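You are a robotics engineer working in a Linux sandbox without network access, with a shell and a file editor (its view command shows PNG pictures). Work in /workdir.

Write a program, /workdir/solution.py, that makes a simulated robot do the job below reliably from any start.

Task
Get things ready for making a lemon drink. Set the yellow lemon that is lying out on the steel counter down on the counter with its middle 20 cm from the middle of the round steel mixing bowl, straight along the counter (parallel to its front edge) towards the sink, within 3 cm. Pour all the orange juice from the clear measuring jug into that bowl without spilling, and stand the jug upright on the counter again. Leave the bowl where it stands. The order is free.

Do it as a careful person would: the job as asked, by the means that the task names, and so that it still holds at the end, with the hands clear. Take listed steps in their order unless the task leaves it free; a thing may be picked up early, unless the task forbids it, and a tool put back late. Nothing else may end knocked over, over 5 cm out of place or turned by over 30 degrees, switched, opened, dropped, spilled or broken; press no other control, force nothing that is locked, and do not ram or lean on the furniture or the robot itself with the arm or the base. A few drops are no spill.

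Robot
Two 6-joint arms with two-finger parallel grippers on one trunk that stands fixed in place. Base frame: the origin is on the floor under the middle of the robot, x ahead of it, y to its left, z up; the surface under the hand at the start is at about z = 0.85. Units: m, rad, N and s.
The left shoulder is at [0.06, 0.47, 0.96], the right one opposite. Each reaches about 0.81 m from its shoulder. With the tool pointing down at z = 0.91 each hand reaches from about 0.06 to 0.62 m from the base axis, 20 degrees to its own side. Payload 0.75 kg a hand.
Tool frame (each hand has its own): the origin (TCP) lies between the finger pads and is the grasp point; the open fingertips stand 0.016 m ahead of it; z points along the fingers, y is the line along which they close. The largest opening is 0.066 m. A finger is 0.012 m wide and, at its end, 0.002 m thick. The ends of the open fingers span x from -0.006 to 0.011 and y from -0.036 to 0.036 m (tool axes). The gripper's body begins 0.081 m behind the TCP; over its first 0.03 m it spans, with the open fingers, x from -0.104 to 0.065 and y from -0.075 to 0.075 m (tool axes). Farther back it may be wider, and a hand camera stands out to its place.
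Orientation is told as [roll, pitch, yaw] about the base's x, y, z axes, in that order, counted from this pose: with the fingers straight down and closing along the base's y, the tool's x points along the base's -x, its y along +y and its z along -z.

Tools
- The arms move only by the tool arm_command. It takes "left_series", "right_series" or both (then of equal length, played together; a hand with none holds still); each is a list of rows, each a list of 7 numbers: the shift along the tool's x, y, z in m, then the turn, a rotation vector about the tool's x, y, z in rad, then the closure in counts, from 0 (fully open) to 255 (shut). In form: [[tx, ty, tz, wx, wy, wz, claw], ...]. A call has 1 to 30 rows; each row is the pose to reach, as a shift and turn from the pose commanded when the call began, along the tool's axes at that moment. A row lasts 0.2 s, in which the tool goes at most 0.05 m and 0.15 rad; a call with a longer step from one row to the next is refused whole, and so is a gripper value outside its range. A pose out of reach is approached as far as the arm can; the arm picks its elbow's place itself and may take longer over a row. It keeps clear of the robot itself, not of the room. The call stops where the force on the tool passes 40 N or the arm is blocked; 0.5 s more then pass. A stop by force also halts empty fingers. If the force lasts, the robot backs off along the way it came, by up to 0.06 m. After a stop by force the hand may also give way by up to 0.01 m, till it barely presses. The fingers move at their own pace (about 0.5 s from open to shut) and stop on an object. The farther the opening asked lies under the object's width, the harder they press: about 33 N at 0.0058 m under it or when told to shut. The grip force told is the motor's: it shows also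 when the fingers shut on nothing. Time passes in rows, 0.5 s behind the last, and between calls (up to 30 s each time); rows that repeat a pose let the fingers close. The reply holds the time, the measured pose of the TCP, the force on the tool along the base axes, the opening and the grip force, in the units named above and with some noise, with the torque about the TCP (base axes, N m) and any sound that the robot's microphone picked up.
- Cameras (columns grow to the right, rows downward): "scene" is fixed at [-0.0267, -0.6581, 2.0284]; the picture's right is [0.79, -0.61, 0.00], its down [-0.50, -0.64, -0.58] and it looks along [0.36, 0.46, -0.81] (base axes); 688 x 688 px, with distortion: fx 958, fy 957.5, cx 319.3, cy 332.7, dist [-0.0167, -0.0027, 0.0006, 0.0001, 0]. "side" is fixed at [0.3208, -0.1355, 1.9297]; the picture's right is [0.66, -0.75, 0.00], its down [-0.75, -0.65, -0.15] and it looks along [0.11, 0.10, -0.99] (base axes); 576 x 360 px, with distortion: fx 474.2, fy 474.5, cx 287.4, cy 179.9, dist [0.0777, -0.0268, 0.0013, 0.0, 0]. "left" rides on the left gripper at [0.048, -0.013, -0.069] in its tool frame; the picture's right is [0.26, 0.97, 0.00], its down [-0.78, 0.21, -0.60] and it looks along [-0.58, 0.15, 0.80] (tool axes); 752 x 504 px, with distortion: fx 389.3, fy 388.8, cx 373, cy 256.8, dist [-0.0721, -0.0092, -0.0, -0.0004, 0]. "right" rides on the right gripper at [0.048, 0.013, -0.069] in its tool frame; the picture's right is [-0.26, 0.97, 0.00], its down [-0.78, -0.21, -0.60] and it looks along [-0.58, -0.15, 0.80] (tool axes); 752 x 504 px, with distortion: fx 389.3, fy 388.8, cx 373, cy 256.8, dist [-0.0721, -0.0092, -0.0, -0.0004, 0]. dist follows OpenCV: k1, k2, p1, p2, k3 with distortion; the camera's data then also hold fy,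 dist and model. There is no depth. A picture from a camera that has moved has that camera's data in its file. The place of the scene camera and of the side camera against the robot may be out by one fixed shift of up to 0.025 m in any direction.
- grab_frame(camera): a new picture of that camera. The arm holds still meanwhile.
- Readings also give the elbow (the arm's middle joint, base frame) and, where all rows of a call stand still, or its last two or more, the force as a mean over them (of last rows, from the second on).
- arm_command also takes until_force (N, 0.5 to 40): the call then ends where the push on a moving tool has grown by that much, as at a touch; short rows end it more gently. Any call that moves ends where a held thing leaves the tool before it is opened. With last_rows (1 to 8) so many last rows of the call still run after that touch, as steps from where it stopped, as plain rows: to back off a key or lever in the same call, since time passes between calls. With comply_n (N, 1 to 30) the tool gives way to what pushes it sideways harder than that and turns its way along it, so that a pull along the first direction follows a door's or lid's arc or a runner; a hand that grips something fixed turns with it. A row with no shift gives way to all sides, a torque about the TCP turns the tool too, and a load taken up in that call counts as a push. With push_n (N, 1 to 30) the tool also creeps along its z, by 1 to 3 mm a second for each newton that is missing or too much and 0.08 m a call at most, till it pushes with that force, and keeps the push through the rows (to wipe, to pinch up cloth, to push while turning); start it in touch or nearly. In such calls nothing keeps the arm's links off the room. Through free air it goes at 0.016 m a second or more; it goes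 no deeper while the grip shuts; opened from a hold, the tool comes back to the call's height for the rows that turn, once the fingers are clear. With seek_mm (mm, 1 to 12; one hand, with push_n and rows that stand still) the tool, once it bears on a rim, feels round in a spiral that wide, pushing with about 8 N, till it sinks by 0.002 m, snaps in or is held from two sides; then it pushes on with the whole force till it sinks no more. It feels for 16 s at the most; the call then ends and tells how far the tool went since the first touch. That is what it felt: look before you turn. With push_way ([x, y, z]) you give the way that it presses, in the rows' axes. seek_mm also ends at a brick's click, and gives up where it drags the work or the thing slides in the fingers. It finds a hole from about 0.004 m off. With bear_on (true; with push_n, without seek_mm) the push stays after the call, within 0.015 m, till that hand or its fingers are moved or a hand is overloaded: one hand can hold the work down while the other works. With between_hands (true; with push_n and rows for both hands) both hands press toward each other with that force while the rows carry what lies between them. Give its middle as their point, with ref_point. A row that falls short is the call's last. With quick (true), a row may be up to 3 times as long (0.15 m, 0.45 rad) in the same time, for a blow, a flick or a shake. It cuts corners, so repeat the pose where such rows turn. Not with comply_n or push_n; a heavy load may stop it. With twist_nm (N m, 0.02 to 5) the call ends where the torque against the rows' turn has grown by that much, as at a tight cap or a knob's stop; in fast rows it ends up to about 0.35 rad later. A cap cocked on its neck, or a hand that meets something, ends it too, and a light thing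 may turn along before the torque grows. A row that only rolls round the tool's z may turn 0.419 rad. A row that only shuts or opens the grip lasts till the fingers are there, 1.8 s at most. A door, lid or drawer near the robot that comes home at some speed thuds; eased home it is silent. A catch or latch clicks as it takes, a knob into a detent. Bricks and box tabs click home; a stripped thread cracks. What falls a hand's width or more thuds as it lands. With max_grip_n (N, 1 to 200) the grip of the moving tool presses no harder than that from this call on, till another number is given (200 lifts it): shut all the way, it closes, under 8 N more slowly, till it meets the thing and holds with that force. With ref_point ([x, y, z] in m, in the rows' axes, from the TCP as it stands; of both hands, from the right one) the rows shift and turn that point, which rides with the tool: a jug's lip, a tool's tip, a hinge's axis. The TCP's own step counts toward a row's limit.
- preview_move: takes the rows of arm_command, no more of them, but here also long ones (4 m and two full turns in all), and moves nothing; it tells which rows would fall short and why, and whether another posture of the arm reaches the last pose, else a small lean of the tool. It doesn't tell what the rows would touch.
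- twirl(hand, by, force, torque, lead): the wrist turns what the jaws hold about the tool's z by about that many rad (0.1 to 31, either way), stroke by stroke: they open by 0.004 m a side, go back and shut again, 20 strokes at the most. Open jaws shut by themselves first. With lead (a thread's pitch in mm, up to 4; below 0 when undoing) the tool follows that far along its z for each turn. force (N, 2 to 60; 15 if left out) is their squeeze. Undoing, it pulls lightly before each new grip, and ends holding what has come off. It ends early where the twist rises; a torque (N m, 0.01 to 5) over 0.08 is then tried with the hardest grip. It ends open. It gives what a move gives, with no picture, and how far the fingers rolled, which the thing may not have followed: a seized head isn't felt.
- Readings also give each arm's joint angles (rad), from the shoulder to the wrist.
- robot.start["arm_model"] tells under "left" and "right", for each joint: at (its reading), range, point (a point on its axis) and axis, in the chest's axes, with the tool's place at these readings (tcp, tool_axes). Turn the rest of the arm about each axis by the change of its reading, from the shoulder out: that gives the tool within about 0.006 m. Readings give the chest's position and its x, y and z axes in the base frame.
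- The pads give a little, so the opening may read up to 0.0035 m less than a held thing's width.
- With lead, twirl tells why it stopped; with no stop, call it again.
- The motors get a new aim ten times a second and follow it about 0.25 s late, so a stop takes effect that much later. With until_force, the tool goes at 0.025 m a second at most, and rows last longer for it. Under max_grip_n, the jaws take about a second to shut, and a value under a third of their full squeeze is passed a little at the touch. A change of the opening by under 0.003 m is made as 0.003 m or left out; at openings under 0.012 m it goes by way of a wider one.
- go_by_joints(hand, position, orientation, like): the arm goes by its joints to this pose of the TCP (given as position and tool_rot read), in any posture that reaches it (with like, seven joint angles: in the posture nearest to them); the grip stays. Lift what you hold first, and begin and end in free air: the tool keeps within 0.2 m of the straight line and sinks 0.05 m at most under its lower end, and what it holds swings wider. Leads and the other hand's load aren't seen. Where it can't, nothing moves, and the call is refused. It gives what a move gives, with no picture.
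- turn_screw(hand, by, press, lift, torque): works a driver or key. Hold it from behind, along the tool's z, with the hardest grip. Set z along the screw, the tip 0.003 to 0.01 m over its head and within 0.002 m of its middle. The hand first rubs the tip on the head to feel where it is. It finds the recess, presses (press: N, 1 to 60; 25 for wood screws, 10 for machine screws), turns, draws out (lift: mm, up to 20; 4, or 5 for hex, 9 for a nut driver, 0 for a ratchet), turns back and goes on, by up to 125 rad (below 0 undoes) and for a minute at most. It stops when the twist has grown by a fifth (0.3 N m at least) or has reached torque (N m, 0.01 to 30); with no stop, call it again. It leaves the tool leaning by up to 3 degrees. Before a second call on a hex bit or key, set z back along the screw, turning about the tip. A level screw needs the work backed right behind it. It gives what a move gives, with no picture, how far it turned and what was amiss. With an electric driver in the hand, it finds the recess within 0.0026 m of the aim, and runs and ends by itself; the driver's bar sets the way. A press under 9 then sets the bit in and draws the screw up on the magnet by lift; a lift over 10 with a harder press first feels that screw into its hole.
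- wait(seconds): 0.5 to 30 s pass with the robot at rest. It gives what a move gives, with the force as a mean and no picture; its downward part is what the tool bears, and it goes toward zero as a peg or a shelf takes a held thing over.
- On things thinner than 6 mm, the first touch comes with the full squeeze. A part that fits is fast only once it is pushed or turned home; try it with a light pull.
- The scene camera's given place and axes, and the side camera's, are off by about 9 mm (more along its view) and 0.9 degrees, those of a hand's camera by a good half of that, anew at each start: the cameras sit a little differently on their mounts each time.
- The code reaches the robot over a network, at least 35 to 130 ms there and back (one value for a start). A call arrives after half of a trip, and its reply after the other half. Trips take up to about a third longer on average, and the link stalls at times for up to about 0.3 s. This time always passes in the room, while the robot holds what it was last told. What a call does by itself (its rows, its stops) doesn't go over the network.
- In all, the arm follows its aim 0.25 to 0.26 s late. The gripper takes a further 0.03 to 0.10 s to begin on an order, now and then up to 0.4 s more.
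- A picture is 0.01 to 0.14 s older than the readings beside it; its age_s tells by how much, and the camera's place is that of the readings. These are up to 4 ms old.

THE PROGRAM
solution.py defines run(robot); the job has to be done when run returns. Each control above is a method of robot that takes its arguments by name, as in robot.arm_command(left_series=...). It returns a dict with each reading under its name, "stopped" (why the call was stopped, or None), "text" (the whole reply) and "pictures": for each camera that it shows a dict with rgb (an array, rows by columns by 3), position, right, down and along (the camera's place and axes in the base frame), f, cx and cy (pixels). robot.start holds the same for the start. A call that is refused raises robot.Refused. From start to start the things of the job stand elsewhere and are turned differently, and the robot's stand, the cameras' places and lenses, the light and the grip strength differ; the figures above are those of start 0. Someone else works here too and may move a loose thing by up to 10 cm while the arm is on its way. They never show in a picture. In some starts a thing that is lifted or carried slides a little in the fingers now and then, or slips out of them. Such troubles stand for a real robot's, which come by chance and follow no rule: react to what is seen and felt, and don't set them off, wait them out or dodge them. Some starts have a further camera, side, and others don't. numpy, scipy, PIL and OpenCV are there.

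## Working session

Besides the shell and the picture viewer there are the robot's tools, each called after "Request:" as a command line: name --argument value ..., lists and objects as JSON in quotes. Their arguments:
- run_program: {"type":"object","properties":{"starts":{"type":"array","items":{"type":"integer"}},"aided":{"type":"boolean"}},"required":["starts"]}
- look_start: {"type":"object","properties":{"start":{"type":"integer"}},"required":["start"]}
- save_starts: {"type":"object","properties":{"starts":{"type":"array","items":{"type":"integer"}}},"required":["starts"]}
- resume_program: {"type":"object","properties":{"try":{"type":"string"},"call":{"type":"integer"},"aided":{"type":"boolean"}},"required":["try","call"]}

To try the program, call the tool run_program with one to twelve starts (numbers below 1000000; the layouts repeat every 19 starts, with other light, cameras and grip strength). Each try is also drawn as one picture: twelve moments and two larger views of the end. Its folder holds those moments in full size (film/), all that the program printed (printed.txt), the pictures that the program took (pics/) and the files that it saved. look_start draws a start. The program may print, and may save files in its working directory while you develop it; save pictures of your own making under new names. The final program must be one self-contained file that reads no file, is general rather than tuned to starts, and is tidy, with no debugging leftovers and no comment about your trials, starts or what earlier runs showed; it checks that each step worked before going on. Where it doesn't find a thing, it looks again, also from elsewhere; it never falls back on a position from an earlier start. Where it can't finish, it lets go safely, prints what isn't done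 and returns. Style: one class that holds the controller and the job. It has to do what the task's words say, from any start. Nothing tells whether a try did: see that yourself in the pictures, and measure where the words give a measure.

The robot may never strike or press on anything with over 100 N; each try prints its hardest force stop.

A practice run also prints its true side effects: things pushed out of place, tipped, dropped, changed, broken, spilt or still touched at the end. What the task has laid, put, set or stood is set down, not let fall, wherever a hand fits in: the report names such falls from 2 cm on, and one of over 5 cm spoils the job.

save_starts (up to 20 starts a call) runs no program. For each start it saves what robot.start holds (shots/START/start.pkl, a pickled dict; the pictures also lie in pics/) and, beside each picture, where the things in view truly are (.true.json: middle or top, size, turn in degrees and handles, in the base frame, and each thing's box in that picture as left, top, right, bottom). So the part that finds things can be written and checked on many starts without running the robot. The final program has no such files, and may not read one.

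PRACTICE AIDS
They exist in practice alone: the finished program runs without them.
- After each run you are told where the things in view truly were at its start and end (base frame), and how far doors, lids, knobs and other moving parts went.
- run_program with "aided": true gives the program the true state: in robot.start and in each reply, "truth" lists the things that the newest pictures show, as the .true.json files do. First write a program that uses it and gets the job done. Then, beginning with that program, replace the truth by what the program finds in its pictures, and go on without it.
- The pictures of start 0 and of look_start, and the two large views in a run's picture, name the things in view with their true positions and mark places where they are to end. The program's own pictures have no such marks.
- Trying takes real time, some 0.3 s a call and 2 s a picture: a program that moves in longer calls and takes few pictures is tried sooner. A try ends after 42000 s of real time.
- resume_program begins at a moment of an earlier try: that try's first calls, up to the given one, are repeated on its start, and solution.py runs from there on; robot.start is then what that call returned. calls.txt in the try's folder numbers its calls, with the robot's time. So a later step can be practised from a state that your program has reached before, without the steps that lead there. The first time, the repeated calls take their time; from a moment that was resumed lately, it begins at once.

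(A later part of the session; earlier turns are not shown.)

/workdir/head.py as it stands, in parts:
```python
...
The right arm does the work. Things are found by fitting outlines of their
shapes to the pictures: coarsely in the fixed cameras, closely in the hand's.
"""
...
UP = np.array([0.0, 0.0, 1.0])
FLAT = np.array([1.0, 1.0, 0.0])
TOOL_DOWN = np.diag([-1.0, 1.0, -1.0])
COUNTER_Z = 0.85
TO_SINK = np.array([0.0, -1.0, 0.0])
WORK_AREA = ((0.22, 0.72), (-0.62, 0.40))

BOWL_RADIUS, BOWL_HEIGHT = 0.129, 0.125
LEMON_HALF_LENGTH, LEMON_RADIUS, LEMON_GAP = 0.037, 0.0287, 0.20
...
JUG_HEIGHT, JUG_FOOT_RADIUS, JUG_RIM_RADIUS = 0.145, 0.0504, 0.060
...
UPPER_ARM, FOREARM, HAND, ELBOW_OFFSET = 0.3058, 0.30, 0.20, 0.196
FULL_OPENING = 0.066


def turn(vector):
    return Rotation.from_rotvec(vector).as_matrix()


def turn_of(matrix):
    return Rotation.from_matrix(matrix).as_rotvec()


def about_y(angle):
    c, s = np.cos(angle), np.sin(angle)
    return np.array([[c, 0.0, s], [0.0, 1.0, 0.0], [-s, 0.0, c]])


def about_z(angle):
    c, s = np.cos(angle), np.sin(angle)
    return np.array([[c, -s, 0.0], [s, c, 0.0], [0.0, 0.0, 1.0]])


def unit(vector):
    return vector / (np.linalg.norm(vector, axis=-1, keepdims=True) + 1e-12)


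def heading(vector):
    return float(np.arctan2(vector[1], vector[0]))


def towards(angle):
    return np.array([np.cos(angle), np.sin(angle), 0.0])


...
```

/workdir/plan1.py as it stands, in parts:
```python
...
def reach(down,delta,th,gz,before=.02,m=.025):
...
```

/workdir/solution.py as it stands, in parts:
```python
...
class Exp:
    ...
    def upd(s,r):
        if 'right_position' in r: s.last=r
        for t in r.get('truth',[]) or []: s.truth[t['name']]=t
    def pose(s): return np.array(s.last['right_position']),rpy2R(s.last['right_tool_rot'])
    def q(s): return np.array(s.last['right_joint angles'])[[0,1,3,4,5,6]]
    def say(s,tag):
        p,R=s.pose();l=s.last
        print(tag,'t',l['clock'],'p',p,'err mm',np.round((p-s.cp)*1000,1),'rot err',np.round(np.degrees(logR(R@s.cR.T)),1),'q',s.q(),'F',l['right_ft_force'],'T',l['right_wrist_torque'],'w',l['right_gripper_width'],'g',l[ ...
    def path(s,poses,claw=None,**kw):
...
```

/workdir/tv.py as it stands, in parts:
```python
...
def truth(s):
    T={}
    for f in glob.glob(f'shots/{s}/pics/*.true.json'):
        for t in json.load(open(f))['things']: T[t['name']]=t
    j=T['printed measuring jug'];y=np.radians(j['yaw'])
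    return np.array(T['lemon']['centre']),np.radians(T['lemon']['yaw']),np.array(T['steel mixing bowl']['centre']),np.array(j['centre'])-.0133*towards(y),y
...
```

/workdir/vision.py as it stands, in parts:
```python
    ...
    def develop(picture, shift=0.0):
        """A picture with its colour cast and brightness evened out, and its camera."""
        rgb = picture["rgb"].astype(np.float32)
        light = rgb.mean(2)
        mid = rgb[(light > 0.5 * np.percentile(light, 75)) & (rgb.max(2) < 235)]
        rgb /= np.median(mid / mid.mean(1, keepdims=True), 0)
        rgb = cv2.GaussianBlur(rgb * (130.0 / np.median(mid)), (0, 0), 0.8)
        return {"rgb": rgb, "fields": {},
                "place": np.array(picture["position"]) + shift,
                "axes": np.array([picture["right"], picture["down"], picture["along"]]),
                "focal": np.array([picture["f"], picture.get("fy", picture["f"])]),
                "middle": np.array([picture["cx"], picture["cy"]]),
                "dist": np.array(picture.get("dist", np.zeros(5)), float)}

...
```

```bash
cd /workdir
cat > arm.py <<'E'
    def __init__(self, robot):
        self.robot = robot
        self.state = robot.start
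        self.aim = self.pose()
        self.opening = FULL_OPENING
        self.shoulder = np.array(robot.start["chest position"]) + robot.start["arm_model"]["right"]["point"][1]
        self.limits = np.delete(robot.start["arm_model"]["right"]["range"], 2, 0)
        self.fixed = [name for name in ("scene", "side") if name in robot.start["pictures"]]
        picture = robot.start["pictures"]["right"]
        place, axes = self.aim
        self.given_mount = axes.T @ (picture["position"] - place)
        self.mount = self.given_mount
        self.camera_axes = np.array([picture["right"], picture["down"], picture["along"]]) @ axes
        self.bowl = self.jug = self.lemon = None

    # ---------------------------------------------------------- kinematics

    def pose(self):
        axes = Rotation.from_euler("xyz", self.state["right_tool_rot"]).as_matrix() @ TOOL_DOWN
        return np.array(self.state["right_position"]), axes

    @staticmethod
    def pointing(bearing, dip):
        """Tool axes that point along a bearing and dip below level; the fingers close level."""
        return about_z(bearing) @ about_y(np.pi / 2 + dip)

    def forward(self, joints):
        waist, shoulder, elbow, twist, bend, roll = joints
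        upper = about_z(waist) @ about_y(shoulder + ELBOW_OFFSET)
        fore = about_z(waist) @ about_y(shoulder + elbow)
        axes = fore @ about_z(twist) @ about_y(bend) @ about_z(roll)
        return self.shoulder + UPPER_ARM * upper[:, 2] + FOREARM * fore[:, 2] + HAND * axes[:, 2], axes

    def inverse(self, pose):
        """Joint angles with the elbow up, for the pose or the nearest one in reach."""
        wrist = pose[0] - HAND * pose[1][:, 2] - self.shoulder
        span = np.clip(np.linalg.norm(wrist), 0.02, UPPER_ARM + FOREARM - 1e-6)
        lean = np.arctan2(np.hypot(wrist[0], wrist[1]), wrist[2])
        upper = lean - np.arccos((UPPER_ARM ** 2 + span ** 2 - FOREARM ** 2) / (2 * UPPER_ARM * span))
        fore = lean + np.arccos((FOREARM ** 2 + span ** 2 - UPPER_ARM ** 2) / (2 * FOREARM * span))
        rest = (about_z(heading(wrist)) @ about_y(fore)).T @ pose[1]
        return np.array([heading(wrist), upper - ELBOW_OFFSET, fore - upper + ELBOW_OFFSET,
                         np.arctan2(rest[1, 2], rest[0, 2]), np.arccos(np.clip(rest[2, 2], -1, 1)),
                         np.arctan2(rest[2, 1], -rest[2, 0])])

    def span(self, pose):
        return float(np.linalg.norm(pose[0] - HAND * pose[1][:, 2] - self.shoulder))

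    def strain(self, poses):
        """How awkward a path is for the joints: 0 is easy, infinity is impossible."""
        joints = np.array([self.inverse(pose) for pose in poses])
        wrists = np.array([place - HAND * axes[:, 2] for place, axes in poses]) - self.shoulder
        margins = np.array([
            (MAX_SPAN - np.linalg.norm(wrists, axis=1).max()) / 0.025,
            (np.linalg.norm(wrists[:, :2], axis=1).min() - 0.07) / 0.08,
            (min((joints - self.limits[:, 0]).min(), (self.limits[:, 1] - joints).min()) - 0.1) / 0.2,
            (joints[:, 4].min() - 0.1) / 0.3,
            (1.5 - np.abs(np.diff(joints, axis=0)).max(initial=0.0)) / 0.5])
        return np.inf if margins.min() < 0 else float((np.maximum(1 - margins, 0) ** 2).sum())

    def clearance(self, poses, ignore=()):
        """The least gap between the hand's bulk and the counter or what stands on it."""
        points = np.vstack([HAND_POINTS @ axes.T + place for place, axes in poses])
        gaps = [points[:, 2] - COUNTER_Z - LOW_CLUTTER,
                np.maximum(WORK_AREA[0][1] - points[:, 0], points[:, 2] - COUNTER_Z - HIGH_CLUTTER)]
        posts = []
        if self.bowl is not None:
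            posts.append((self.bowl, BOWL_RADIUS, BOWL_HEIGHT))
        if self.lemon is not None and "lemon" not in ignore:
            posts.append((self.lemon[0], LEMON_HALF_LENGTH, 2 * LEMON_RADIUS))
        if self.jug is not None and "jug" not in ignore:
            place, axes = self.jug
            posts += [(place + x * axes[:, 0], radius, JUG_HEIGHT)
                      for x, radius in ((0.0, JUG_RIM_RADIUS), (-0.05, 0.024), (0.08, 0.022))]
        for place, radius, height in posts:
            beside = np.linalg.norm((points - place)[:, :2], axis=1) - radius
            above = points[:, 2] - COUNTER_Z - height
            gaps.append(np.where((beside > 0) & (above > 0), np.hypot(beside, above),
                                 np.maximum(beside, above)))
        return float(min(gap.min() for gap in gaps))

    # -------------------------------------------------------------- moving

    @staticmethod
    def between(start, end, step=0.03, swing=0.1):
        """Poses on the straight way from one pose to another, without the first."""
        shift, spin = end[0] - start[0], turn_of(end[1] @ start[1].T)
        count = int(max(np.linalg.norm(shift) / step, np.linalg.norm(spin) / swing)) + 1
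        return [(start[0] + shift * i / count, turn(spin * i / count) @ start[1])
                for i in range(1, count + 1)]

    def through(self, poses, step=0.03, swing=0.1):
        return [pose for a, b in zip(poses, poses[1:]) for pose in self.between(a, b, step, swing)]

    def play(self, poses, **options):
        """Command the poses, one a row. False if the arm was stopped on the way."""
        poses = self.through([self.aim] + list(poses), 0.048, 0.145)
        closure = int(round(255 * (1 - self.opening / FULL_OPENING)))
        for first in range(0, len(poses), 30):
            place, axes = self.aim
            part = poses[first:first + 30]
            rows = [[*(axes.T @ (p - place)).tolist(), *turn_of(axes.T @ a).tolist(), closure]
                    for p, a in part]
            self.state = self.robot.arm_command(right_series=rows, **options)
            if self.state["stopped"]:
                self.aim = self.pose()
                return False
            self.aim = part[-1]
        return True

    def set_opening(self, opening, **options):
        self.opening = opening
        self.play([self.aim] * 3, **options)
        return self.state["right_gripper_width"]

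    def lead(self, pose):
        """The command for a pose, given how far the soft joints now trail their command."""
        place, axes = self.pose()
        shift, spin = self.aim[0] - place, turn_of(self.aim[1] @ axes.T)
        shift *= min(1.0, 0.035 / (np.linalg.norm(shift) + 1e-9))
        spin *= min(1.0, 0.12 / (np.linalg.norm(spin) + 1e-9))
        return pose[0] + shift, turn(spin) @ pose[1]

    def settle(self, pose, within=0.002, tries=5):
        """Shift the command until the readings tell the pose."""
        for _ in range(tries):
            place, axes = self.pose()
            if np.linalg.norm(place - pose[0]) < within and np.linalg.norm(turn_of(axes @ pose[1].T)) < 10 * within:
                break
            if not self.play(self.between(self.aim, self.lead(pose), 0.01, 0.04)):
                return False
        return True

    def slide(self, pose, step=0.02, within=0.002):
        """Go straight to a pose and settle there."""
        return self.play(self.between(self.aim, self.lead(pose), step, 4 * step)) and self.settle(pose, within)

    def joint_path(self, waypoints):
        poses = [self.forward(waypoints[0])]
        for a, b in zip(waypoints, waypoints[1:]):
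            for joints in np.linspace(a, b, int(np.abs(b - a).max() / 0.02) + 2)[1:]:
                place, axes = self.forward(joints)
                if np.linalg.norm(place - poses[-1][0]) > 0.025 or np.abs(axes - poses[-1][1]).max() > 0.08:
                    poses.append((place, axes))
        return poses[1:] + [self.forward(waypoints[-1])]

    def travel(self, pose):
        """Go to a pose by the joints, over the top where the direct way is tight."""
        start, end = self.inverse(self.aim), self.inverse(pose)
        wanted = min(0.06, self.clearance([self.aim, pose]) - 0.004)
        ways = []
        for lift in (0.0, 0.06, 0.12, 0.2):
            way = self.joint_path([start, self.raised(self.aim, lift), self.raised(pose, lift), end])
            ways.append((self.clearance(way), way))
            if ways[-1][0] >= wanted:
                break
        return self.play(max(ways, key=lambda item: item[0])[1])

    def raised(self, pose, lift):
        """Joints for the pose drawn back along the fingers and lifted, within easy reach."""
        place = pose[0] + lift * (UP - 0.3 * pose[1][:, 2])
        while lift and self.span((place, pose[1])) > MAX_SPAN - 0.01:
            place = place - 0.01 * unit(place - HAND * pose[1][:, 2] - self.shoulder)
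        joints = self.inverse((place, pose[1]))
        if lift:
            joints = np.clip(joints, self.limits[:, 0] + 0.1, self.limits[:, 1] - 0.1)
        return joints

    # ------------------------------------------------------- the hand camera

    def hand_view(self):
        """A picture of the hand camera, with the tool's pose as the readings have it."""
        picture = self.robot.grab_frame(camera="right")["pictures"]["right"]
        view = self.develop(picture)
        left, _, right = np.linalg.svd(view["axes"].T @ self.camera_axes)
        axes = left @ right
        view["tool"] = (view["place"] - axes @ self.given_mount, axes)
        view["place"] = view["tool"][0] + axes @ self.mount
        return view

    def looking_at(self, target, bearing, dip, distance):
        """The tool pose that shows a point in the free part of the picture, above the fingers."""
        axes = self.pointing(bearing, dip)
        sight = unit(np.array([-0.02, -0.29, 1.0])) @ self.camera_axes
        return target - axes @ (self.mount + distance * sight), axes

    def viewpoint(self, target, bearing, dip=1.4, distance=0.3):
        """The pose within reach that comes nearest to the view asked for."""
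        options = []
        for aside, lean, nearer in itertools.product((0, 0.3, -0.3, 0.6, -0.6, 1.0, -1.0),
                                                     (0, 0.15, 0.3, 0.45, 0.6, 0.8), (0, 0.04, -0.04, -0.1)):
            pose = self.looking_at(target, bearing + aside, dip - lean, distance - nearer)
            cost = (aside / 0.6) ** 2 + (lean / 0.3) ** 2 + (nearer / 0.05) ** 2 + 0.5 * self.strain([pose])
            options.append((cost, pose))
        for cost, pose in sorted(options, key=lambda item: item[0]):
            if np.isfinite(cost) and self.clearance([pose]) > 0.04:
                return pose
        return None

E
python3 - <<'E'
s=open('/workdir/head.py').read()
s=s.replace('''FULL_OPENING = 0.066
''','''MAX_SPAN = 0.597
FULL_OPENING = 0.066
# Corners of the hand behind its fingertips: finger roots, rail, both cameras, wrist.
HAND_POINTS = np.array(
    [(x, y, -0.055) for x in (-0.025, 0.025) for y in (-0.06, 0.06)]
    + [(x, y, z) for x in (-0.035, 0.035) for y in (-0.075, 0.0, 0.075) for z in (-0.081, -0.125)]
    + [(-0.11, y, z) for y in (-0.03, 0.03) for z in (-0.081, -0.135)]
    + [(0.062, y, z) for y in (0.0, 0.026) for z in (-0.065, -0.095)]
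    + [(x, y, z) for x in (-0.035, 0.035) for y in (-0.035, 0.035) for z in (-0.17, -0.22)])
''').replace('''WORK_AREA = ((0.22, 0.72), (-0.62, 0.40))
''','''WORK_AREA = ((0.22, 0.72), (-0.62, 0.40))
LOW_CLUTTER, HIGH_CLUTTER = 0.04, 0.28
''')
open('/workdir/head.py','w').write(s)
E
cat > d1.py <<'E'

import pickle
class Dev(LemonDrink):
    log=[];truth={}
    def snap(s,tag):
        r=s.robot.grab_frame(camera='right')
        for t in r['truth']: s.truth[t['name']]=t
        s.log.append(dict(tag=tag,cam='right',pic=r['pictures']['right'],truth=dict(s.truth),read={k:v for k,v in s.state.items() if k not in('pictures','truth')}))
    def go(s):
        for t in s.robot.start['truth']: s.truth[t['name']]=t
        j=s.truth['printed measuring jug'];y=np.radians(j['yaw']);c=np.array(j['centre'])-.0133*towards(y);c[2]=.85
        s.jug=(c,about_z(y));s.bowl=np.array(s.truth['steel mixing bowl']['centre']);L=s.truth['lemon'];s.lemon=(np.array(L['centre']),about_z(np.radians(L['yaw'])))
        for b in(0.2,1.0):
            s.travel(s.viewpoint(c+.11*UP,b));s.snap('over')
        opts=[]
        for side in(1,-1):
            R=s.pointing(y+side*np.pi/2,np.radians(25));g=c+.094*towards(y)+.095*UP
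            P=[(g-k*R[:,2],R) for k in(.12,.07,.04,0)]
            opts.append((s.strain(P)+(9 if s.clearance(P,('jug',))<0 else 0),side,P,s.clearance(P,('jug',))))
        print([(o[0],o[1],o[3]) for o in opts]);cost,side,P,_=min(opts,key=lambda o:o[0])
        v=s.viewpoint(c+.04*towards(y)+.08*UP,y+side*np.pi/2,.95,.25)
        s.travel(v);s.snap('mid')
        if cost<9:
            s.set_opening(.034);s.travel(P[0]);s.settle(P[0]);s.snap('p12')
            s.slide(P[1]);s.snap('p7');s.slide(P[2]);s.snap('p4');print('err',s.pose()[0]-P[2][0]);s.slide(P[0],within=.01)
        s.set_opening(.066)
        opts=[]
        for k in(0,np.pi):
            R=s.pointing(np.radians(L['yaw'])+k,np.radians(55));P=[(s.lemon[0]-d*R[:,2],R) for d in(.14,.055)]
            opts.append((s.strain(P)+(9 if s.clearance(P,('lemon',))<0.01 else 0),P))
        print([o[0] for o in opts]);cost,P=min(opts,key=lambda o:o[0])
        if cost<9:
            s.travel(P[0]);s.settle(P[0]);s.snap('l14');s.slide(P[1]);s.snap('l5');s.slide(P[0],within=.01)
        v=s.viewpoint(s.bowl*FLAT+.975*UP,1.,1.,.35)
        if v is not None: s.travel(v);s.snap('bowl')
        pickle.dump((s.log,{k:v for k,v in s.robot.start.items()}),open('log.pkl','wb'))
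def run(robot): Dev(robot).go()
E
cat head.py arm.py vision.py d1.py > solution.py
```

```text
(no output)
```

Request:
run_program --starts '[20,21,23,25,26,28,34,35]' --aided true

```text
start 20: the program ran to its end; ended at 37 s after 34 calls; force stops 0; side effects: none; picture: runs/007_start20/film.png
truly, at the start (base frame, m): lemon middle [0.314, -0.042, 0.878], turned -102.0 degrees; steel counter top top [0.625, -0.33, 0.85], turned -90.0 degrees; printed measuring jug middle [0.323, -0.283, 0.922], turned 72.0 degrees; steel mixing bowl middle [0.471, 0.209, 0.912], turned -90.0 degrees; nail brush middle [0.543, -0.4, 0.867], turned -102.0 degrees; dish brush middle [0.553, -0.59, 0.87], turned -86.0 degrees; scouring pad middle [0.6, 0.47, 0.855]
truly, at the end (base frame, m): lemon middle [0.314, -0.042, 0.878], turned -102.0 degrees; steel counter top top [0.625, -0.33, 0.85], turned -90.0 degrees; printed measuring jug middle [0.323, -0.283, 0.922], turned 72.0 degrees; steel mixing bowl middle [0.471, 0.209, 0.912], turned -90.0 degrees; scouring pad middle [0.6, 0.47, 0.855]
[(inf, 1, 0.026279104216873107), (0.0, -1, 0.026279104216873107)]
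err [ 0.00074033 -0.00025284 -0.00050473]
[inf, 0.0]

start 21: the program ran to its end; ended at 33 s after 31 calls; force stops 0; side effects: none; picture: runs/007_start21/film.png
truly, at the start (base frame, m): lemon middle [0.369, -0.124, 0.878], turned -46.0 degrees; steel counter top top [0.625, -0.43, 0.85], turned -90.0 degrees; printed measuring jug middle [0.345, -0.326, 0.922], turned 50.0 degrees; steel mixing bowl middle [0.487, 0.105, 0.912], turned -90.0 degrees; scouring pad middle [0.6, 0.37, 0.855]
truly, at the end (base frame, m): lemon middle [0.369, -0.124, 0.878], turned -46.0 degrees; steel counter top top [0.625, -0.43, 0.85], turned -90.0 degrees; printed measuring jug middle [0.345, -0.326, 0.922], turned 50.0 degrees; steel mixing bowl middle [0.487, 0.105, 0.912], turned -90.0 degrees; scouring pad middle [0.6, 0.37, 0.855]
[(inf, 1, 0.026279104216873107), (0.0, -1, 0.026279104216873107)]
err [ 0.00059792 -0.00072232  0.00029527]
[0.0, 9.0]

start 23: the program ran to its end; ended at 41 s after 31 calls; force stops 0; side effects: none; picture: runs/007_start23/film.png
truly, at the start (base frame, m): lemon middle [0.32, -0.1, 0.878], turned -90.0 degrees; steel counter top top [0.625, -0.43, 0.85], turned -90.0 degrees; printed measuring jug middle [0.368, -0.459, 0.922], turned 10.0 degrees; steel mixing bowl middle [0.461, 0.087, 0.912], turned -90.0 degrees; scouring pad middle [0.6, 0.37, 0.855]
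truly, at the end (base frame, m): lemon middle [0.32, -0.1, 0.878], turned -90.0 degrees; steel counter top top [0.625, -0.43, 0.85], turned -90.0 degrees; printed measuring jug middle [0.368, -0.459, 0.922], turned 10.0 degrees; steel mixing bowl middle [0.461, 0.087, 0.912], turned -90.0 degrees; scouring pad middle [0.6, 0.37, 0.855]
[(0.40538705410294035, 1, 0.026279104216873107), (0.0, -1, 0.026279104216873107)]
err [-0.00167884  0.00068503 -0.00050473]
[inf, 0.0]

start 25: the program ran to its end; ended at 40 s after 34 calls; force stops 0; side effects: none; picture: runs/007_start25/film.png
truly, at the start (base frame, m): lemon middle [0.406, -0.094, 0.878], turned -123.0 degrees; steel counter top top [0.675, -0.38, 0.85], turned -90.0 degrees; printed measuring jug middle [0.439, -0.298, 0.922], turned 58.0 degrees; steel mixing bowl middle [0.506, 0.194, 0.912], turned -90.0 degrees; nail brush middle [0.61, -0.45, 0.867], turned -102.0 degrees
truly, at the end (base frame, m): lemon middle [0.406, -0.094, 0.878], turned -123.0 degrees; steel counter top top [0.675, -0.38, 0.85], turned -90.0 degrees; printed measuring jug middle [0.439, -0.298, 0.922], turned 58.0 degrees; steel mixing bowl middle [0.506, 0.194, 0.912], turned -90.0 degrees; fridge power switch middle [0.314, 0.19, 0.714], turned to 9.0 degrees (shut -9.0, open 9.0)
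truly, parts that move: fridge power switch turns from -9 (shut) to 9 (open) degrees: 9 at the start, 9 to 9 on the way, 9 at the end
[(inf, 1, -0.054177162032816084), (0.0, -1, 0.026279104216873107)]
err [ 7.92191095e-05 -8.48279587e-04  9.52695304e-05]
[inf, 0.0]

start 26: the program ran to its end; ended at 41 s after 32 calls; force stops 0; side effects: none; picture: runs/007_start26/film.png
truly, at the start (base frame, m): lemon middle [0.349, -0.094, 0.878], turned -27.0 degrees; steel counter top top [0.625, -0.38, 0.85], turned -90.0 degrees; printed measuring jug middle [0.412, -0.388, 0.922], turned -56.0 degrees; steel mixing bowl middle [0.481, 0.197, 0.912], turned -90.0 degrees; scouring pad middle [0.6, 0.42, 0.855]
truly, at the end (base frame, m): lemon middle [0.349, -0.094, 0.878], turned -27.0 degrees; steel counter top top [0.625, -0.38, 0.85], turned -90.0 degrees; printed measuring jug middle [0.412, -0.388, 0.922], turned -56.0 degrees; steel mixing bowl middle [0.481, 0.197, 0.912], turned -90.0 degrees; scouring pad middle [0.6, 0.42, 0.855]
truly, parts that move: fridge thermostat dial turns from -60 (shut) to 60 (open) degrees: 0 at the start, 0 to 0 on the way, 0 at the end
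[(0.0, 1, 0.026279104216873107), (inf, -1, -0.02442493419153091)]
err [ 0.00182766 -0.00012463  0.00079527]
[0.0, 0.0810998372210329]

start 28: the program ran to its end; ended at 37 s after 33 calls; force stops 0; side effects: none; picture: runs/007_start28/film.png
truly, at the start (base frame, m): lemon middle [0.436, -0.022, 0.878], turned -126.0 degrees; steel counter top top [0.675, -0.33, 0.85], turned -90.0 degrees; printed measuring jug middle [0.552, -0.202, 0.922], turned 60.0 degrees; steel mixing bowl middle [0.537, 0.207, 0.912], turned -90.0 degrees; nail brush middle [0.618, -0.4, 0.867], turned -102.0 degrees
truly, at the end (base frame, m): lemon middle [0.436, -0.022, 0.878], turned -126.0 degrees; steel counter top top [0.675, -0.33, 0.85], turned -90.0 degrees; printed measuring jug middle [0.552, -0.202, 0.922], turned 60.0 degrees; steel mixing bowl middle [0.537, 0.207, 0.912], turned -90.0 degrees
truly, parts that move: fridge power switch turns from -9 (shut) to 9 (open) degrees: 9 at the start, 9 to 9 on the way, 9 at the end; fridge thermostat dial turns from -60 (shut) to 60 (open) degrees: 0 at the start, 0 to 0 on the way, 0 at the end
[(inf, 1, -0.11317929841981156), (0.008329370305230125, -1, 0.026279104216873107)]
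err [ 7.45422689e-04 -1.44058261e-05 -1.20473047e-03]
[inf, 0.0]

start 34: the program ran to its end; ended at 33 s after 30 calls; force stops 0; side effects: none; picture: runs/007_start34/film.png
truly, at the start (base frame, m): lemon middle [0.35, -0.047, 0.878], turned -50.0 degrees; steel counter top top [0.675, -0.33, 0.85], turned -90.0 degrees; printed measuring jug middle [0.446, -0.242, 0.922], turned 169.0 degrees; steel mixing bowl middle [0.503, 0.174, 0.912], turned -90.0 degrees; nail brush middle [0.597, -0.4, 0.867], turned -102.0 degrees; dish brush middle [0.607, -0.59, 0.87], turned -86.0 degrees
truly, at the end (base frame, m): lemon middle [0.35, -0.047, 0.878], turned -50.0 degrees; steel counter top top [0.675, -0.33, 0.85], turned -90.0 degrees; printed measuring jug middle [0.446, -0.242, 0.922], turned 169.0 degrees; steel mixing bowl middle [0.503, 0.174, 0.912], turned -90.0 degrees
truly, parts that move: fridge power switch turns from -9 (shut) to 9 (open) degrees: 9 at the start, 9 to 9 on the way, 9 at the end
[(inf, 1, 0.026279104216873107), (0.0, -1, 0.026279104216873107)]
err [ 0.00023458  0.00098797 -0.00170473]
[inf, 0.0]

start 35: the program ran to its end; ended at 22 s after 20 calls; force stops 0; side effects: none; picture: runs/007_start35/film.png
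truly, at the start (base frame, m): lemon middle [0.439, -0.035, 0.878], turned -61.0 degrees; steel counter top top [0.675, -0.33, 0.85], turned -90.0 degrees; printed measuring jug middle [0.419, -0.177, 0.922], turned 168.0 degrees; steel mixing bowl middle [0.518, 0.207, 0.912], turned -90.0 degrees; nail brush middle [0.626, -0.4, 0.867], turned -102.0 degrees
truly, at the end (base frame, m): lemon middle [0.439, -0.035, 0.878], turned -61.0 degrees; steel counter top top [0.675, -0.33, 0.85], turned -90.0 degrees; printed measuring jug middle [0.419, -0.177, 0.922], turned 168.0 degrees; steel mixing bowl middle [0.518, 0.207, 0.912], turned -90.0 degrees
[(inf, 1, 0.026279104216873107), (0.0, -1, 0.026279104216873107)]
err [ 0.00057379  0.00018164 -0.00040473]
[inf, 9.039364565935164]
```

```bash
cd /workdir && ls && cat head.py && cat arm.py
```

```text
arm.py
d1.py
e1.py
e2.py
e3.py
explib.py
fing.py
fing2.py
fit0.py
head.py
lg.py
mont.py
pics
plan0.py
plan1.py
runs
shots
solution.py
start0
tv.py
v
vision.py
zoom.py
"""Pour the orange juice into the mixing bowl and lay the lemon 20 cm beside it.

The right arm does the work. Things are found by fitting outlines of their
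shapes to the pictures: coarsely in the fixed cameras, closely in the hand's.
"""
import itertools

import cv2
import numpy as np
from scipy.spatial.transform import Rotation

UP = np.array([0.0, 0.0, 1.0])
FLAT = np.array([1.0, 1.0, 0.0])
TOOL_DOWN = np.diag([-1.0, 1.0, -1.0])

COUNTER_Z = 0.85
TO_SINK = np.array([0.0, -1.0, 0.0])
WORK_AREA = ((0.22, 0.72), (-0.62, 0.40))
LOW_CLUTTER, HIGH_CLUTTER = 0.04, 0.28

BOWL_RADIUS, BOWL_HEIGHT = 0.129, 0.125
LEMON_HALF_LENGTH, LEMON_RADIUS, LEMON_GAP = 0.037, 0.0287, 0.20

# The jug's frame lies in the middle of its foot, with x towards the handle.
JUG_HEIGHT, JUG_FOOT_RADIUS, JUG_RIM_RADIUS = 0.145, 0.0504, 0.060
JUG_LIP = np.array([-0.0732, 0.0, 0.142])
HANDLE_X, HANDLE_TOP, HANDLE_END = 0.094, 0.134, 0.050
HANDLE_HALF_WIDTH, HANDLE_HALF_THICKNESS = 0.011, 0.005

UPPER_ARM, FOREARM, HAND, ELBOW_OFFSET = 0.3058, 0.30, 0.20, 0.196
MAX_SPAN = 0.597
FULL_OPENING = 0.066
# Corners of the hand behind its fingertips: finger roots, rail, both cameras, wrist.
HAND_POINTS = np.array(
    [(x, y, -0.055) for x in (-0.025, 0.025) for y in (-0.06, 0.06)]
    + [(x, y, z) for x in (-0.035, 0.035) for y in (-0.075, 0.0, 0.075) for z in (-0.081, -0.125)]
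    + [(-0.11, y, z) for y in (-0.03, 0.03) for z in (-0.081, -0.135)]
    + [(0.062, y, z) for y in (0.0, 0.026) for z in (-0.065, -0.095)]
    + [(x, y, z) for x in (-0.035, 0.035) for y in (-0.035, 0.035) for z in (-0.17, -0.22)])


def turn(vector):
    return Rotation.from_rotvec(vector).as_matrix()


def turn_of(matrix):
    return Rotation.from_matrix(matrix).as_rotvec()


def about_y(angle):
    c, s = np.cos(angle), np.sin(angle)
    return np.array([[c, 0.0, s], [0.0, 1.0, 0.0], [-s, 0.0, c]])


def about_z(angle):
    c, s = np.cos(angle), np.sin(angle)
    return np.array([[c, -s, 0.0], [s, c, 0.0], [0.0, 0.0, 1.0]])


def unit(vector):
    return vector / (np.linalg.norm(vector, axis=-1, keepdims=True) + 1e-12)


def heading(vector):
    return float(np.arctan2(vector[1], vector[0]))


def towards(angle):
    return np.array([np.cos(angle), np.sin(angle), 0.0])


def apart(a, b):
    return float(np.linalg.norm((a - b)[:2]))


def ring(radius, height, angles):
    return np.stack([radius * np.cos(angles), radius * np.sin(angles), height + 0 * angles], -1)


def pieces(points):
    return np.stack([points[:-1], points[1:]], 1)


def line(start, end, count):
    return pieces(np.linspace(start, end, count + 1))


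class LemonDrink:
    def __init__(self, robot):
        self.robot = robot
        self.state = robot.start
        self.aim = self.pose()
        self.opening = FULL_OPENING
        self.shoulder = np.array(robot.start["chest position"]) + robot.start["arm_model"]["right"]["point"][1]
        self.limits = np.delete(robot.start["arm_model"]["right"]["range"], 2, 0)
        self.fixed = [name for name in ("scene", "side") if name in robot.start["pictures"]]
        picture = robot.start["pictures"]["right"]
        place, axes = self.aim
        self.given_mount = axes.T @ (picture["position"] - place)
        self.mount = self.given_mount
        self.camera_axes = np.array([picture["right"], picture["down"], picture["along"]]) @ axes
        self.bowl = self.jug = self.lemon = None

    # ---------------------------------------------------------- kinematics

    def pose(self):
        axes = Rotation.from_euler("xyz", self.state["right_tool_rot"]).as_matrix() @ TOOL_DOWN
        return np.array(self.state["right_position"]), axes

    @staticmethod
    def pointing(bearing, dip):
        """Tool axes that point along a bearing and dip below level; the fingers close level."""
        return about_z(bearing) @ about_y(np.pi / 2 + dip)

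    def forward(self, joints):
        waist, shoulder, elbow, twist, bend, roll = joints
        upper = about_z(waist) @ about_y(shoulder + ELBOW_OFFSET)
        fore = about_z(waist) @ about_y(shoulder + elbow)
        axes = fore @ about_z(twist) @ about_y(bend) @ about_z(roll)
        return self.shoulder + UPPER_ARM * upper[:, 2] + FOREARM * fore[:, 2] + HAND * axes[:, 2], axes

    def inverse(self, pose):
        """Joint angles with the elbow up, for the pose or the nearest one in reach."""
        wrist = pose[0] - HAND * pose[1][:, 2] - self.shoulder
        span = np.clip(np.linalg.norm(wrist), 0.02, UPPER_ARM + FOREARM - 1e-6)
        lean = np.arctan2(np.hypot(wrist[0], wrist[1]), wrist[2])
        upper = lean - np.arccos((UPPER_ARM ** 2 + span ** 2 - FOREARM ** 2) / (2 * UPPER_ARM * span))
        fore = lean + np.arccos((FOREARM ** 2 + span ** 2 - UPPER_ARM ** 2) / (2 * FOREARM * span))
        rest = (about_z(heading(wrist)) @ about_y(fore)).T @ pose[1]
        return np.array([heading(wrist), upper - ELBOW_OFFSET, fore - upper + ELBOW_OFFSET,
                         np.arctan2(rest[1, 2], rest[0, 2]), np.arccos(np.clip(rest[2, 2], -1, 1)),
                         np.arctan2(rest[2, 1], -rest[2, 0])])

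    def span(self, pose):
        return float(np.linalg.norm(pose[0] - HAND * pose[1][:, 2] - self.shoulder))

    def strain(self, poses):
        """How awkward a path is for the joints: 0 is easy, infinity is impossible."""
        joints = np.array([self.inverse(pose) for pose in poses])
        wrists = np.array([place - HAND * axes[:, 2] for place, axes in poses]) - self.shoulder
        margins = np.array([
            (MAX_SPAN - np.linalg.norm(wrists, axis=1).max()) / 0.025,
            (np.linalg.norm(wrists[:, :2], axis=1).min() - 0.07) / 0.08,
            (min((joints - self.limits[:, 0]).min(), (self.limits[:, 1] - joints).min()) - 0.1) / 0.2,
            (joints[:, 4].min() - 0.1) / 0.3,
            (1.5 - np.abs(np.diff(joints, axis=0)).max(initial=0.0)) / 0.5])
        return np.inf if margins.min() < 0 else float((np.maximum(1 - margins, 0) ** 2).sum())

    def clearance(self, poses, ignore=()):
        """The least gap between the hand's bulk and the counter or what stands on it."""
        points = np.vstack([HAND_POINTS @ axes.T + place for place, axes in poses])
        gaps = [points[:, 2] - COUNTER_Z - LOW_CLUTTER,
                np.maximum(WORK_AREA[0][1] - points[:, 0], points[:, 2] - COUNTER_Z - HIGH_CLUTTER)]
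        posts = []
        if self.bowl is not None:
            posts.append((self.bowl, BOWL_RADIUS, BOWL_HEIGHT))
        if self.lemon is not None and "lemon" not in ignore:
            posts.append((self.lemon[0], LEMON_HALF_LENGTH, 2 * LEMON_RADIUS))
        if self.jug is not None and "jug" not in ignore:
            place, axes = self.jug
            posts += [(place + x * axes[:, 0], radius, JUG_HEIGHT)
                      for x, radius in ((0.0, JUG_RIM_RADIUS), (-0.05, 0.024), (0.08, 0.022))]
        for place, radius, height in posts:
            beside = np.linalg.norm((points - place)[:, :2], axis=1) - radius
            above = points[:, 2] - COUNTER_Z - height
            gaps.append(np.where((beside > 0) & (above > 0), np.hypot(beside, above),
                                 np.maximum(beside, above)))
        return float(min(gap.min() for gap in gaps))

    # -------------------------------------------------------------- moving

    @staticmethod
    def between(start, end, step=0.03, swing=0.1):
        """Poses on the straight way from one pose to another, without the first."""
        shift, spin = end[0] - start[0], turn_of(end[1] @ start[1].T)
        count = int(max(np.linalg.norm(shift) / step, np.linalg.norm(spin) / swing)) + 1
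        return [(start[0] + shift * i / count, turn(spin * i / count) @ start[1])
                for i in range(1, count + 1)]

    def through(self, poses, step=0.03, swing=0.1):
        return [pose for a, b in zip(poses, poses[1:]) for pose in self.between(a, b, step, swing)]

    def play(self, poses, **options):
        """Command the poses, one a row. False if the arm was stopped on the way."""
        poses = self.through([self.aim] + list(poses), 0.048, 0.145)
        closure = int(round(255 * (1 - self.opening / FULL_OPENING)))
        for first in range(0, len(poses), 30):
            place, axes = self.aim
            part = poses[first:first + 30]
            rows = [[*(axes.T @ (p - place)).tolist(), *turn_of(axes.T @ a).tolist(), closure]
                    for p, a in part]
            self.state = self.robot.arm_command(right_series=rows, **options)
            if self.state["stopped"]:
                self.aim = self.pose()
                return False
            self.aim = part[-1]
        return True

    def set_opening(self, opening, **options):
        self.opening = opening
        self.play([self.aim] * 3, **options)
        return self.state["right_gripper_width"]

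    def lead(self, pose):
        """The command for a pose, given how far the soft joints now trail their command."""
        place, axes = self.pose()
        shift, spin = self.aim[0] - place, turn_of(self.aim[1] @ axes.T)
        shift *= min(1.0, 0.035 / (np.linalg.norm(shift) + 1e-9))
        spin *= min(1.0, 0.12 / (np.linalg.norm(spin) + 1e-9))
        return pose[0] + shift, turn(spin) @ pose[1]

    def settle(self, pose, within=0.002, tries=5):
        """Shift the command until the readings tell the pose."""
        for _ in range(tries):
            place, axes = self.pose()
            if np.linalg.norm(place - pose[0]) < within and np.linalg.norm(turn_of(axes @ pose[1].T)) < 10 * within:
                break
            if not self.play(self.between(self.aim, self.lead(pose), 0.01, 0.04)):
                return False
        return True

    def slide(self, pose, step=0.02, within=0.002):
        """Go straight to a pose and settle there."""
        return self.play(self.between(self.aim, self.lead(pose), step, 4 * step)) and self.settle(pose, within)

    def joint_path(self, waypoints):
        poses = [self.forward(waypoints[0])]
        for a, b in zip(waypoints, waypoints[1:]):
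            for joints in np.linspace(a, b, int(np.abs(b - a).max() / 0.02) + 2)[1:]:
                place, axes = self.forward(joints)
                if np.linalg.norm(place - poses[-1][0]) > 0.025 or np.abs(axes - poses[-1][1]).max() > 0.08:
                    poses.append((place, axes))
        return poses[1:] + [self.forward(waypoints[-1])]

    def travel(self, pose):
        """Go to a pose by the joints, over the top where the direct way is tight."""
        start, end = self.inverse(self.aim), self.inverse(pose)
        wanted = min(0.06, self.clearance([self.aim, pose]) - 0.004)
        ways = []
        for lift in (0.0, 0.06, 0.12, 0.2):
            way = self.joint_path([start, self.raised(self.aim, lift), self.raised(pose, lift), end])
            ways.append((self.clearance(way), way))
            if ways[-1][0] >= wanted:
                break
        return self.play(max(ways, key=lambda item: item[0])[1])

    def raised(self, pose, lift):
        """Joints for the pose drawn back along the fingers and lifted, within easy reach."""
        place = pose[0] + lift * (UP - 0.3 * pose[1][:, 2])
        while lift and self.span((place, pose[1])) > MAX_SPAN - 0.01:
            place = place - 0.01 * unit(place - HAND * pose[1][:, 2] - self.shoulder)
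        joints = self.inverse((place, pose[1]))
        if lift:
            joints = np.clip(joints, self.limits[:, 0] + 0.1, self.limits[:, 1] - 0.1)
        return joints

    # ------------------------------------------------------- the hand camera

    def hand_view(self):
        """A picture of the hand camera, with the tool's pose as the readings have it."""
        picture = self.robot.grab_frame(camera="right")["pictures"]["right"]
        view = self.develop(picture)
        left, _, right = np.linalg.svd(view["axes"].T @ self.camera_axes)
        axes = left @ right
        view["tool"] = (view["place"] - axes @ self.given_mount, axes)
        view["place"] = view["tool"][0] + axes @ self.mount
        return view

    def looking_at(self, target, bearing, dip, distance):
        """The tool pose that shows a point in the free part of the picture, above the fingers."""
        axes = self.pointing(bearing, dip)
        sight = unit(np.array([-0.02, -0.29, 1.0])) @ self.camera_axes
        return target - axes @ (self.mount + distance * sight), axes

    def viewpoint(self, target, bearing, dip=1.4, distance=0.3):
        """The pose within reach that comes nearest to the view asked for."""
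        options = []
        for aside, lean, nearer in itertools.product((0, 0.3, -0.3, 0.6, -0.6, 1.0, -1.0),
                                                     (0, 0.15, 0.3, 0.45, 0.6, 0.8), (0, 0.04, -0.04, -0.1)):
            pose = self.looking_at(target, bearing + aside, dip - lean, distance - nearer)
            cost = (aside / 0.6) ** 2 + (lean / 0.3) ** 2 + (nearer / 0.05) ** 2 + 0.5 * self.strain([pose])
            options.append((cost, pose))
        for cost, pose in sorted(options, key=lambda item: item[0]):
            if np.isfinite(cost) and self.clearance([pose]) > 0.04:
                return pose
        return None
```

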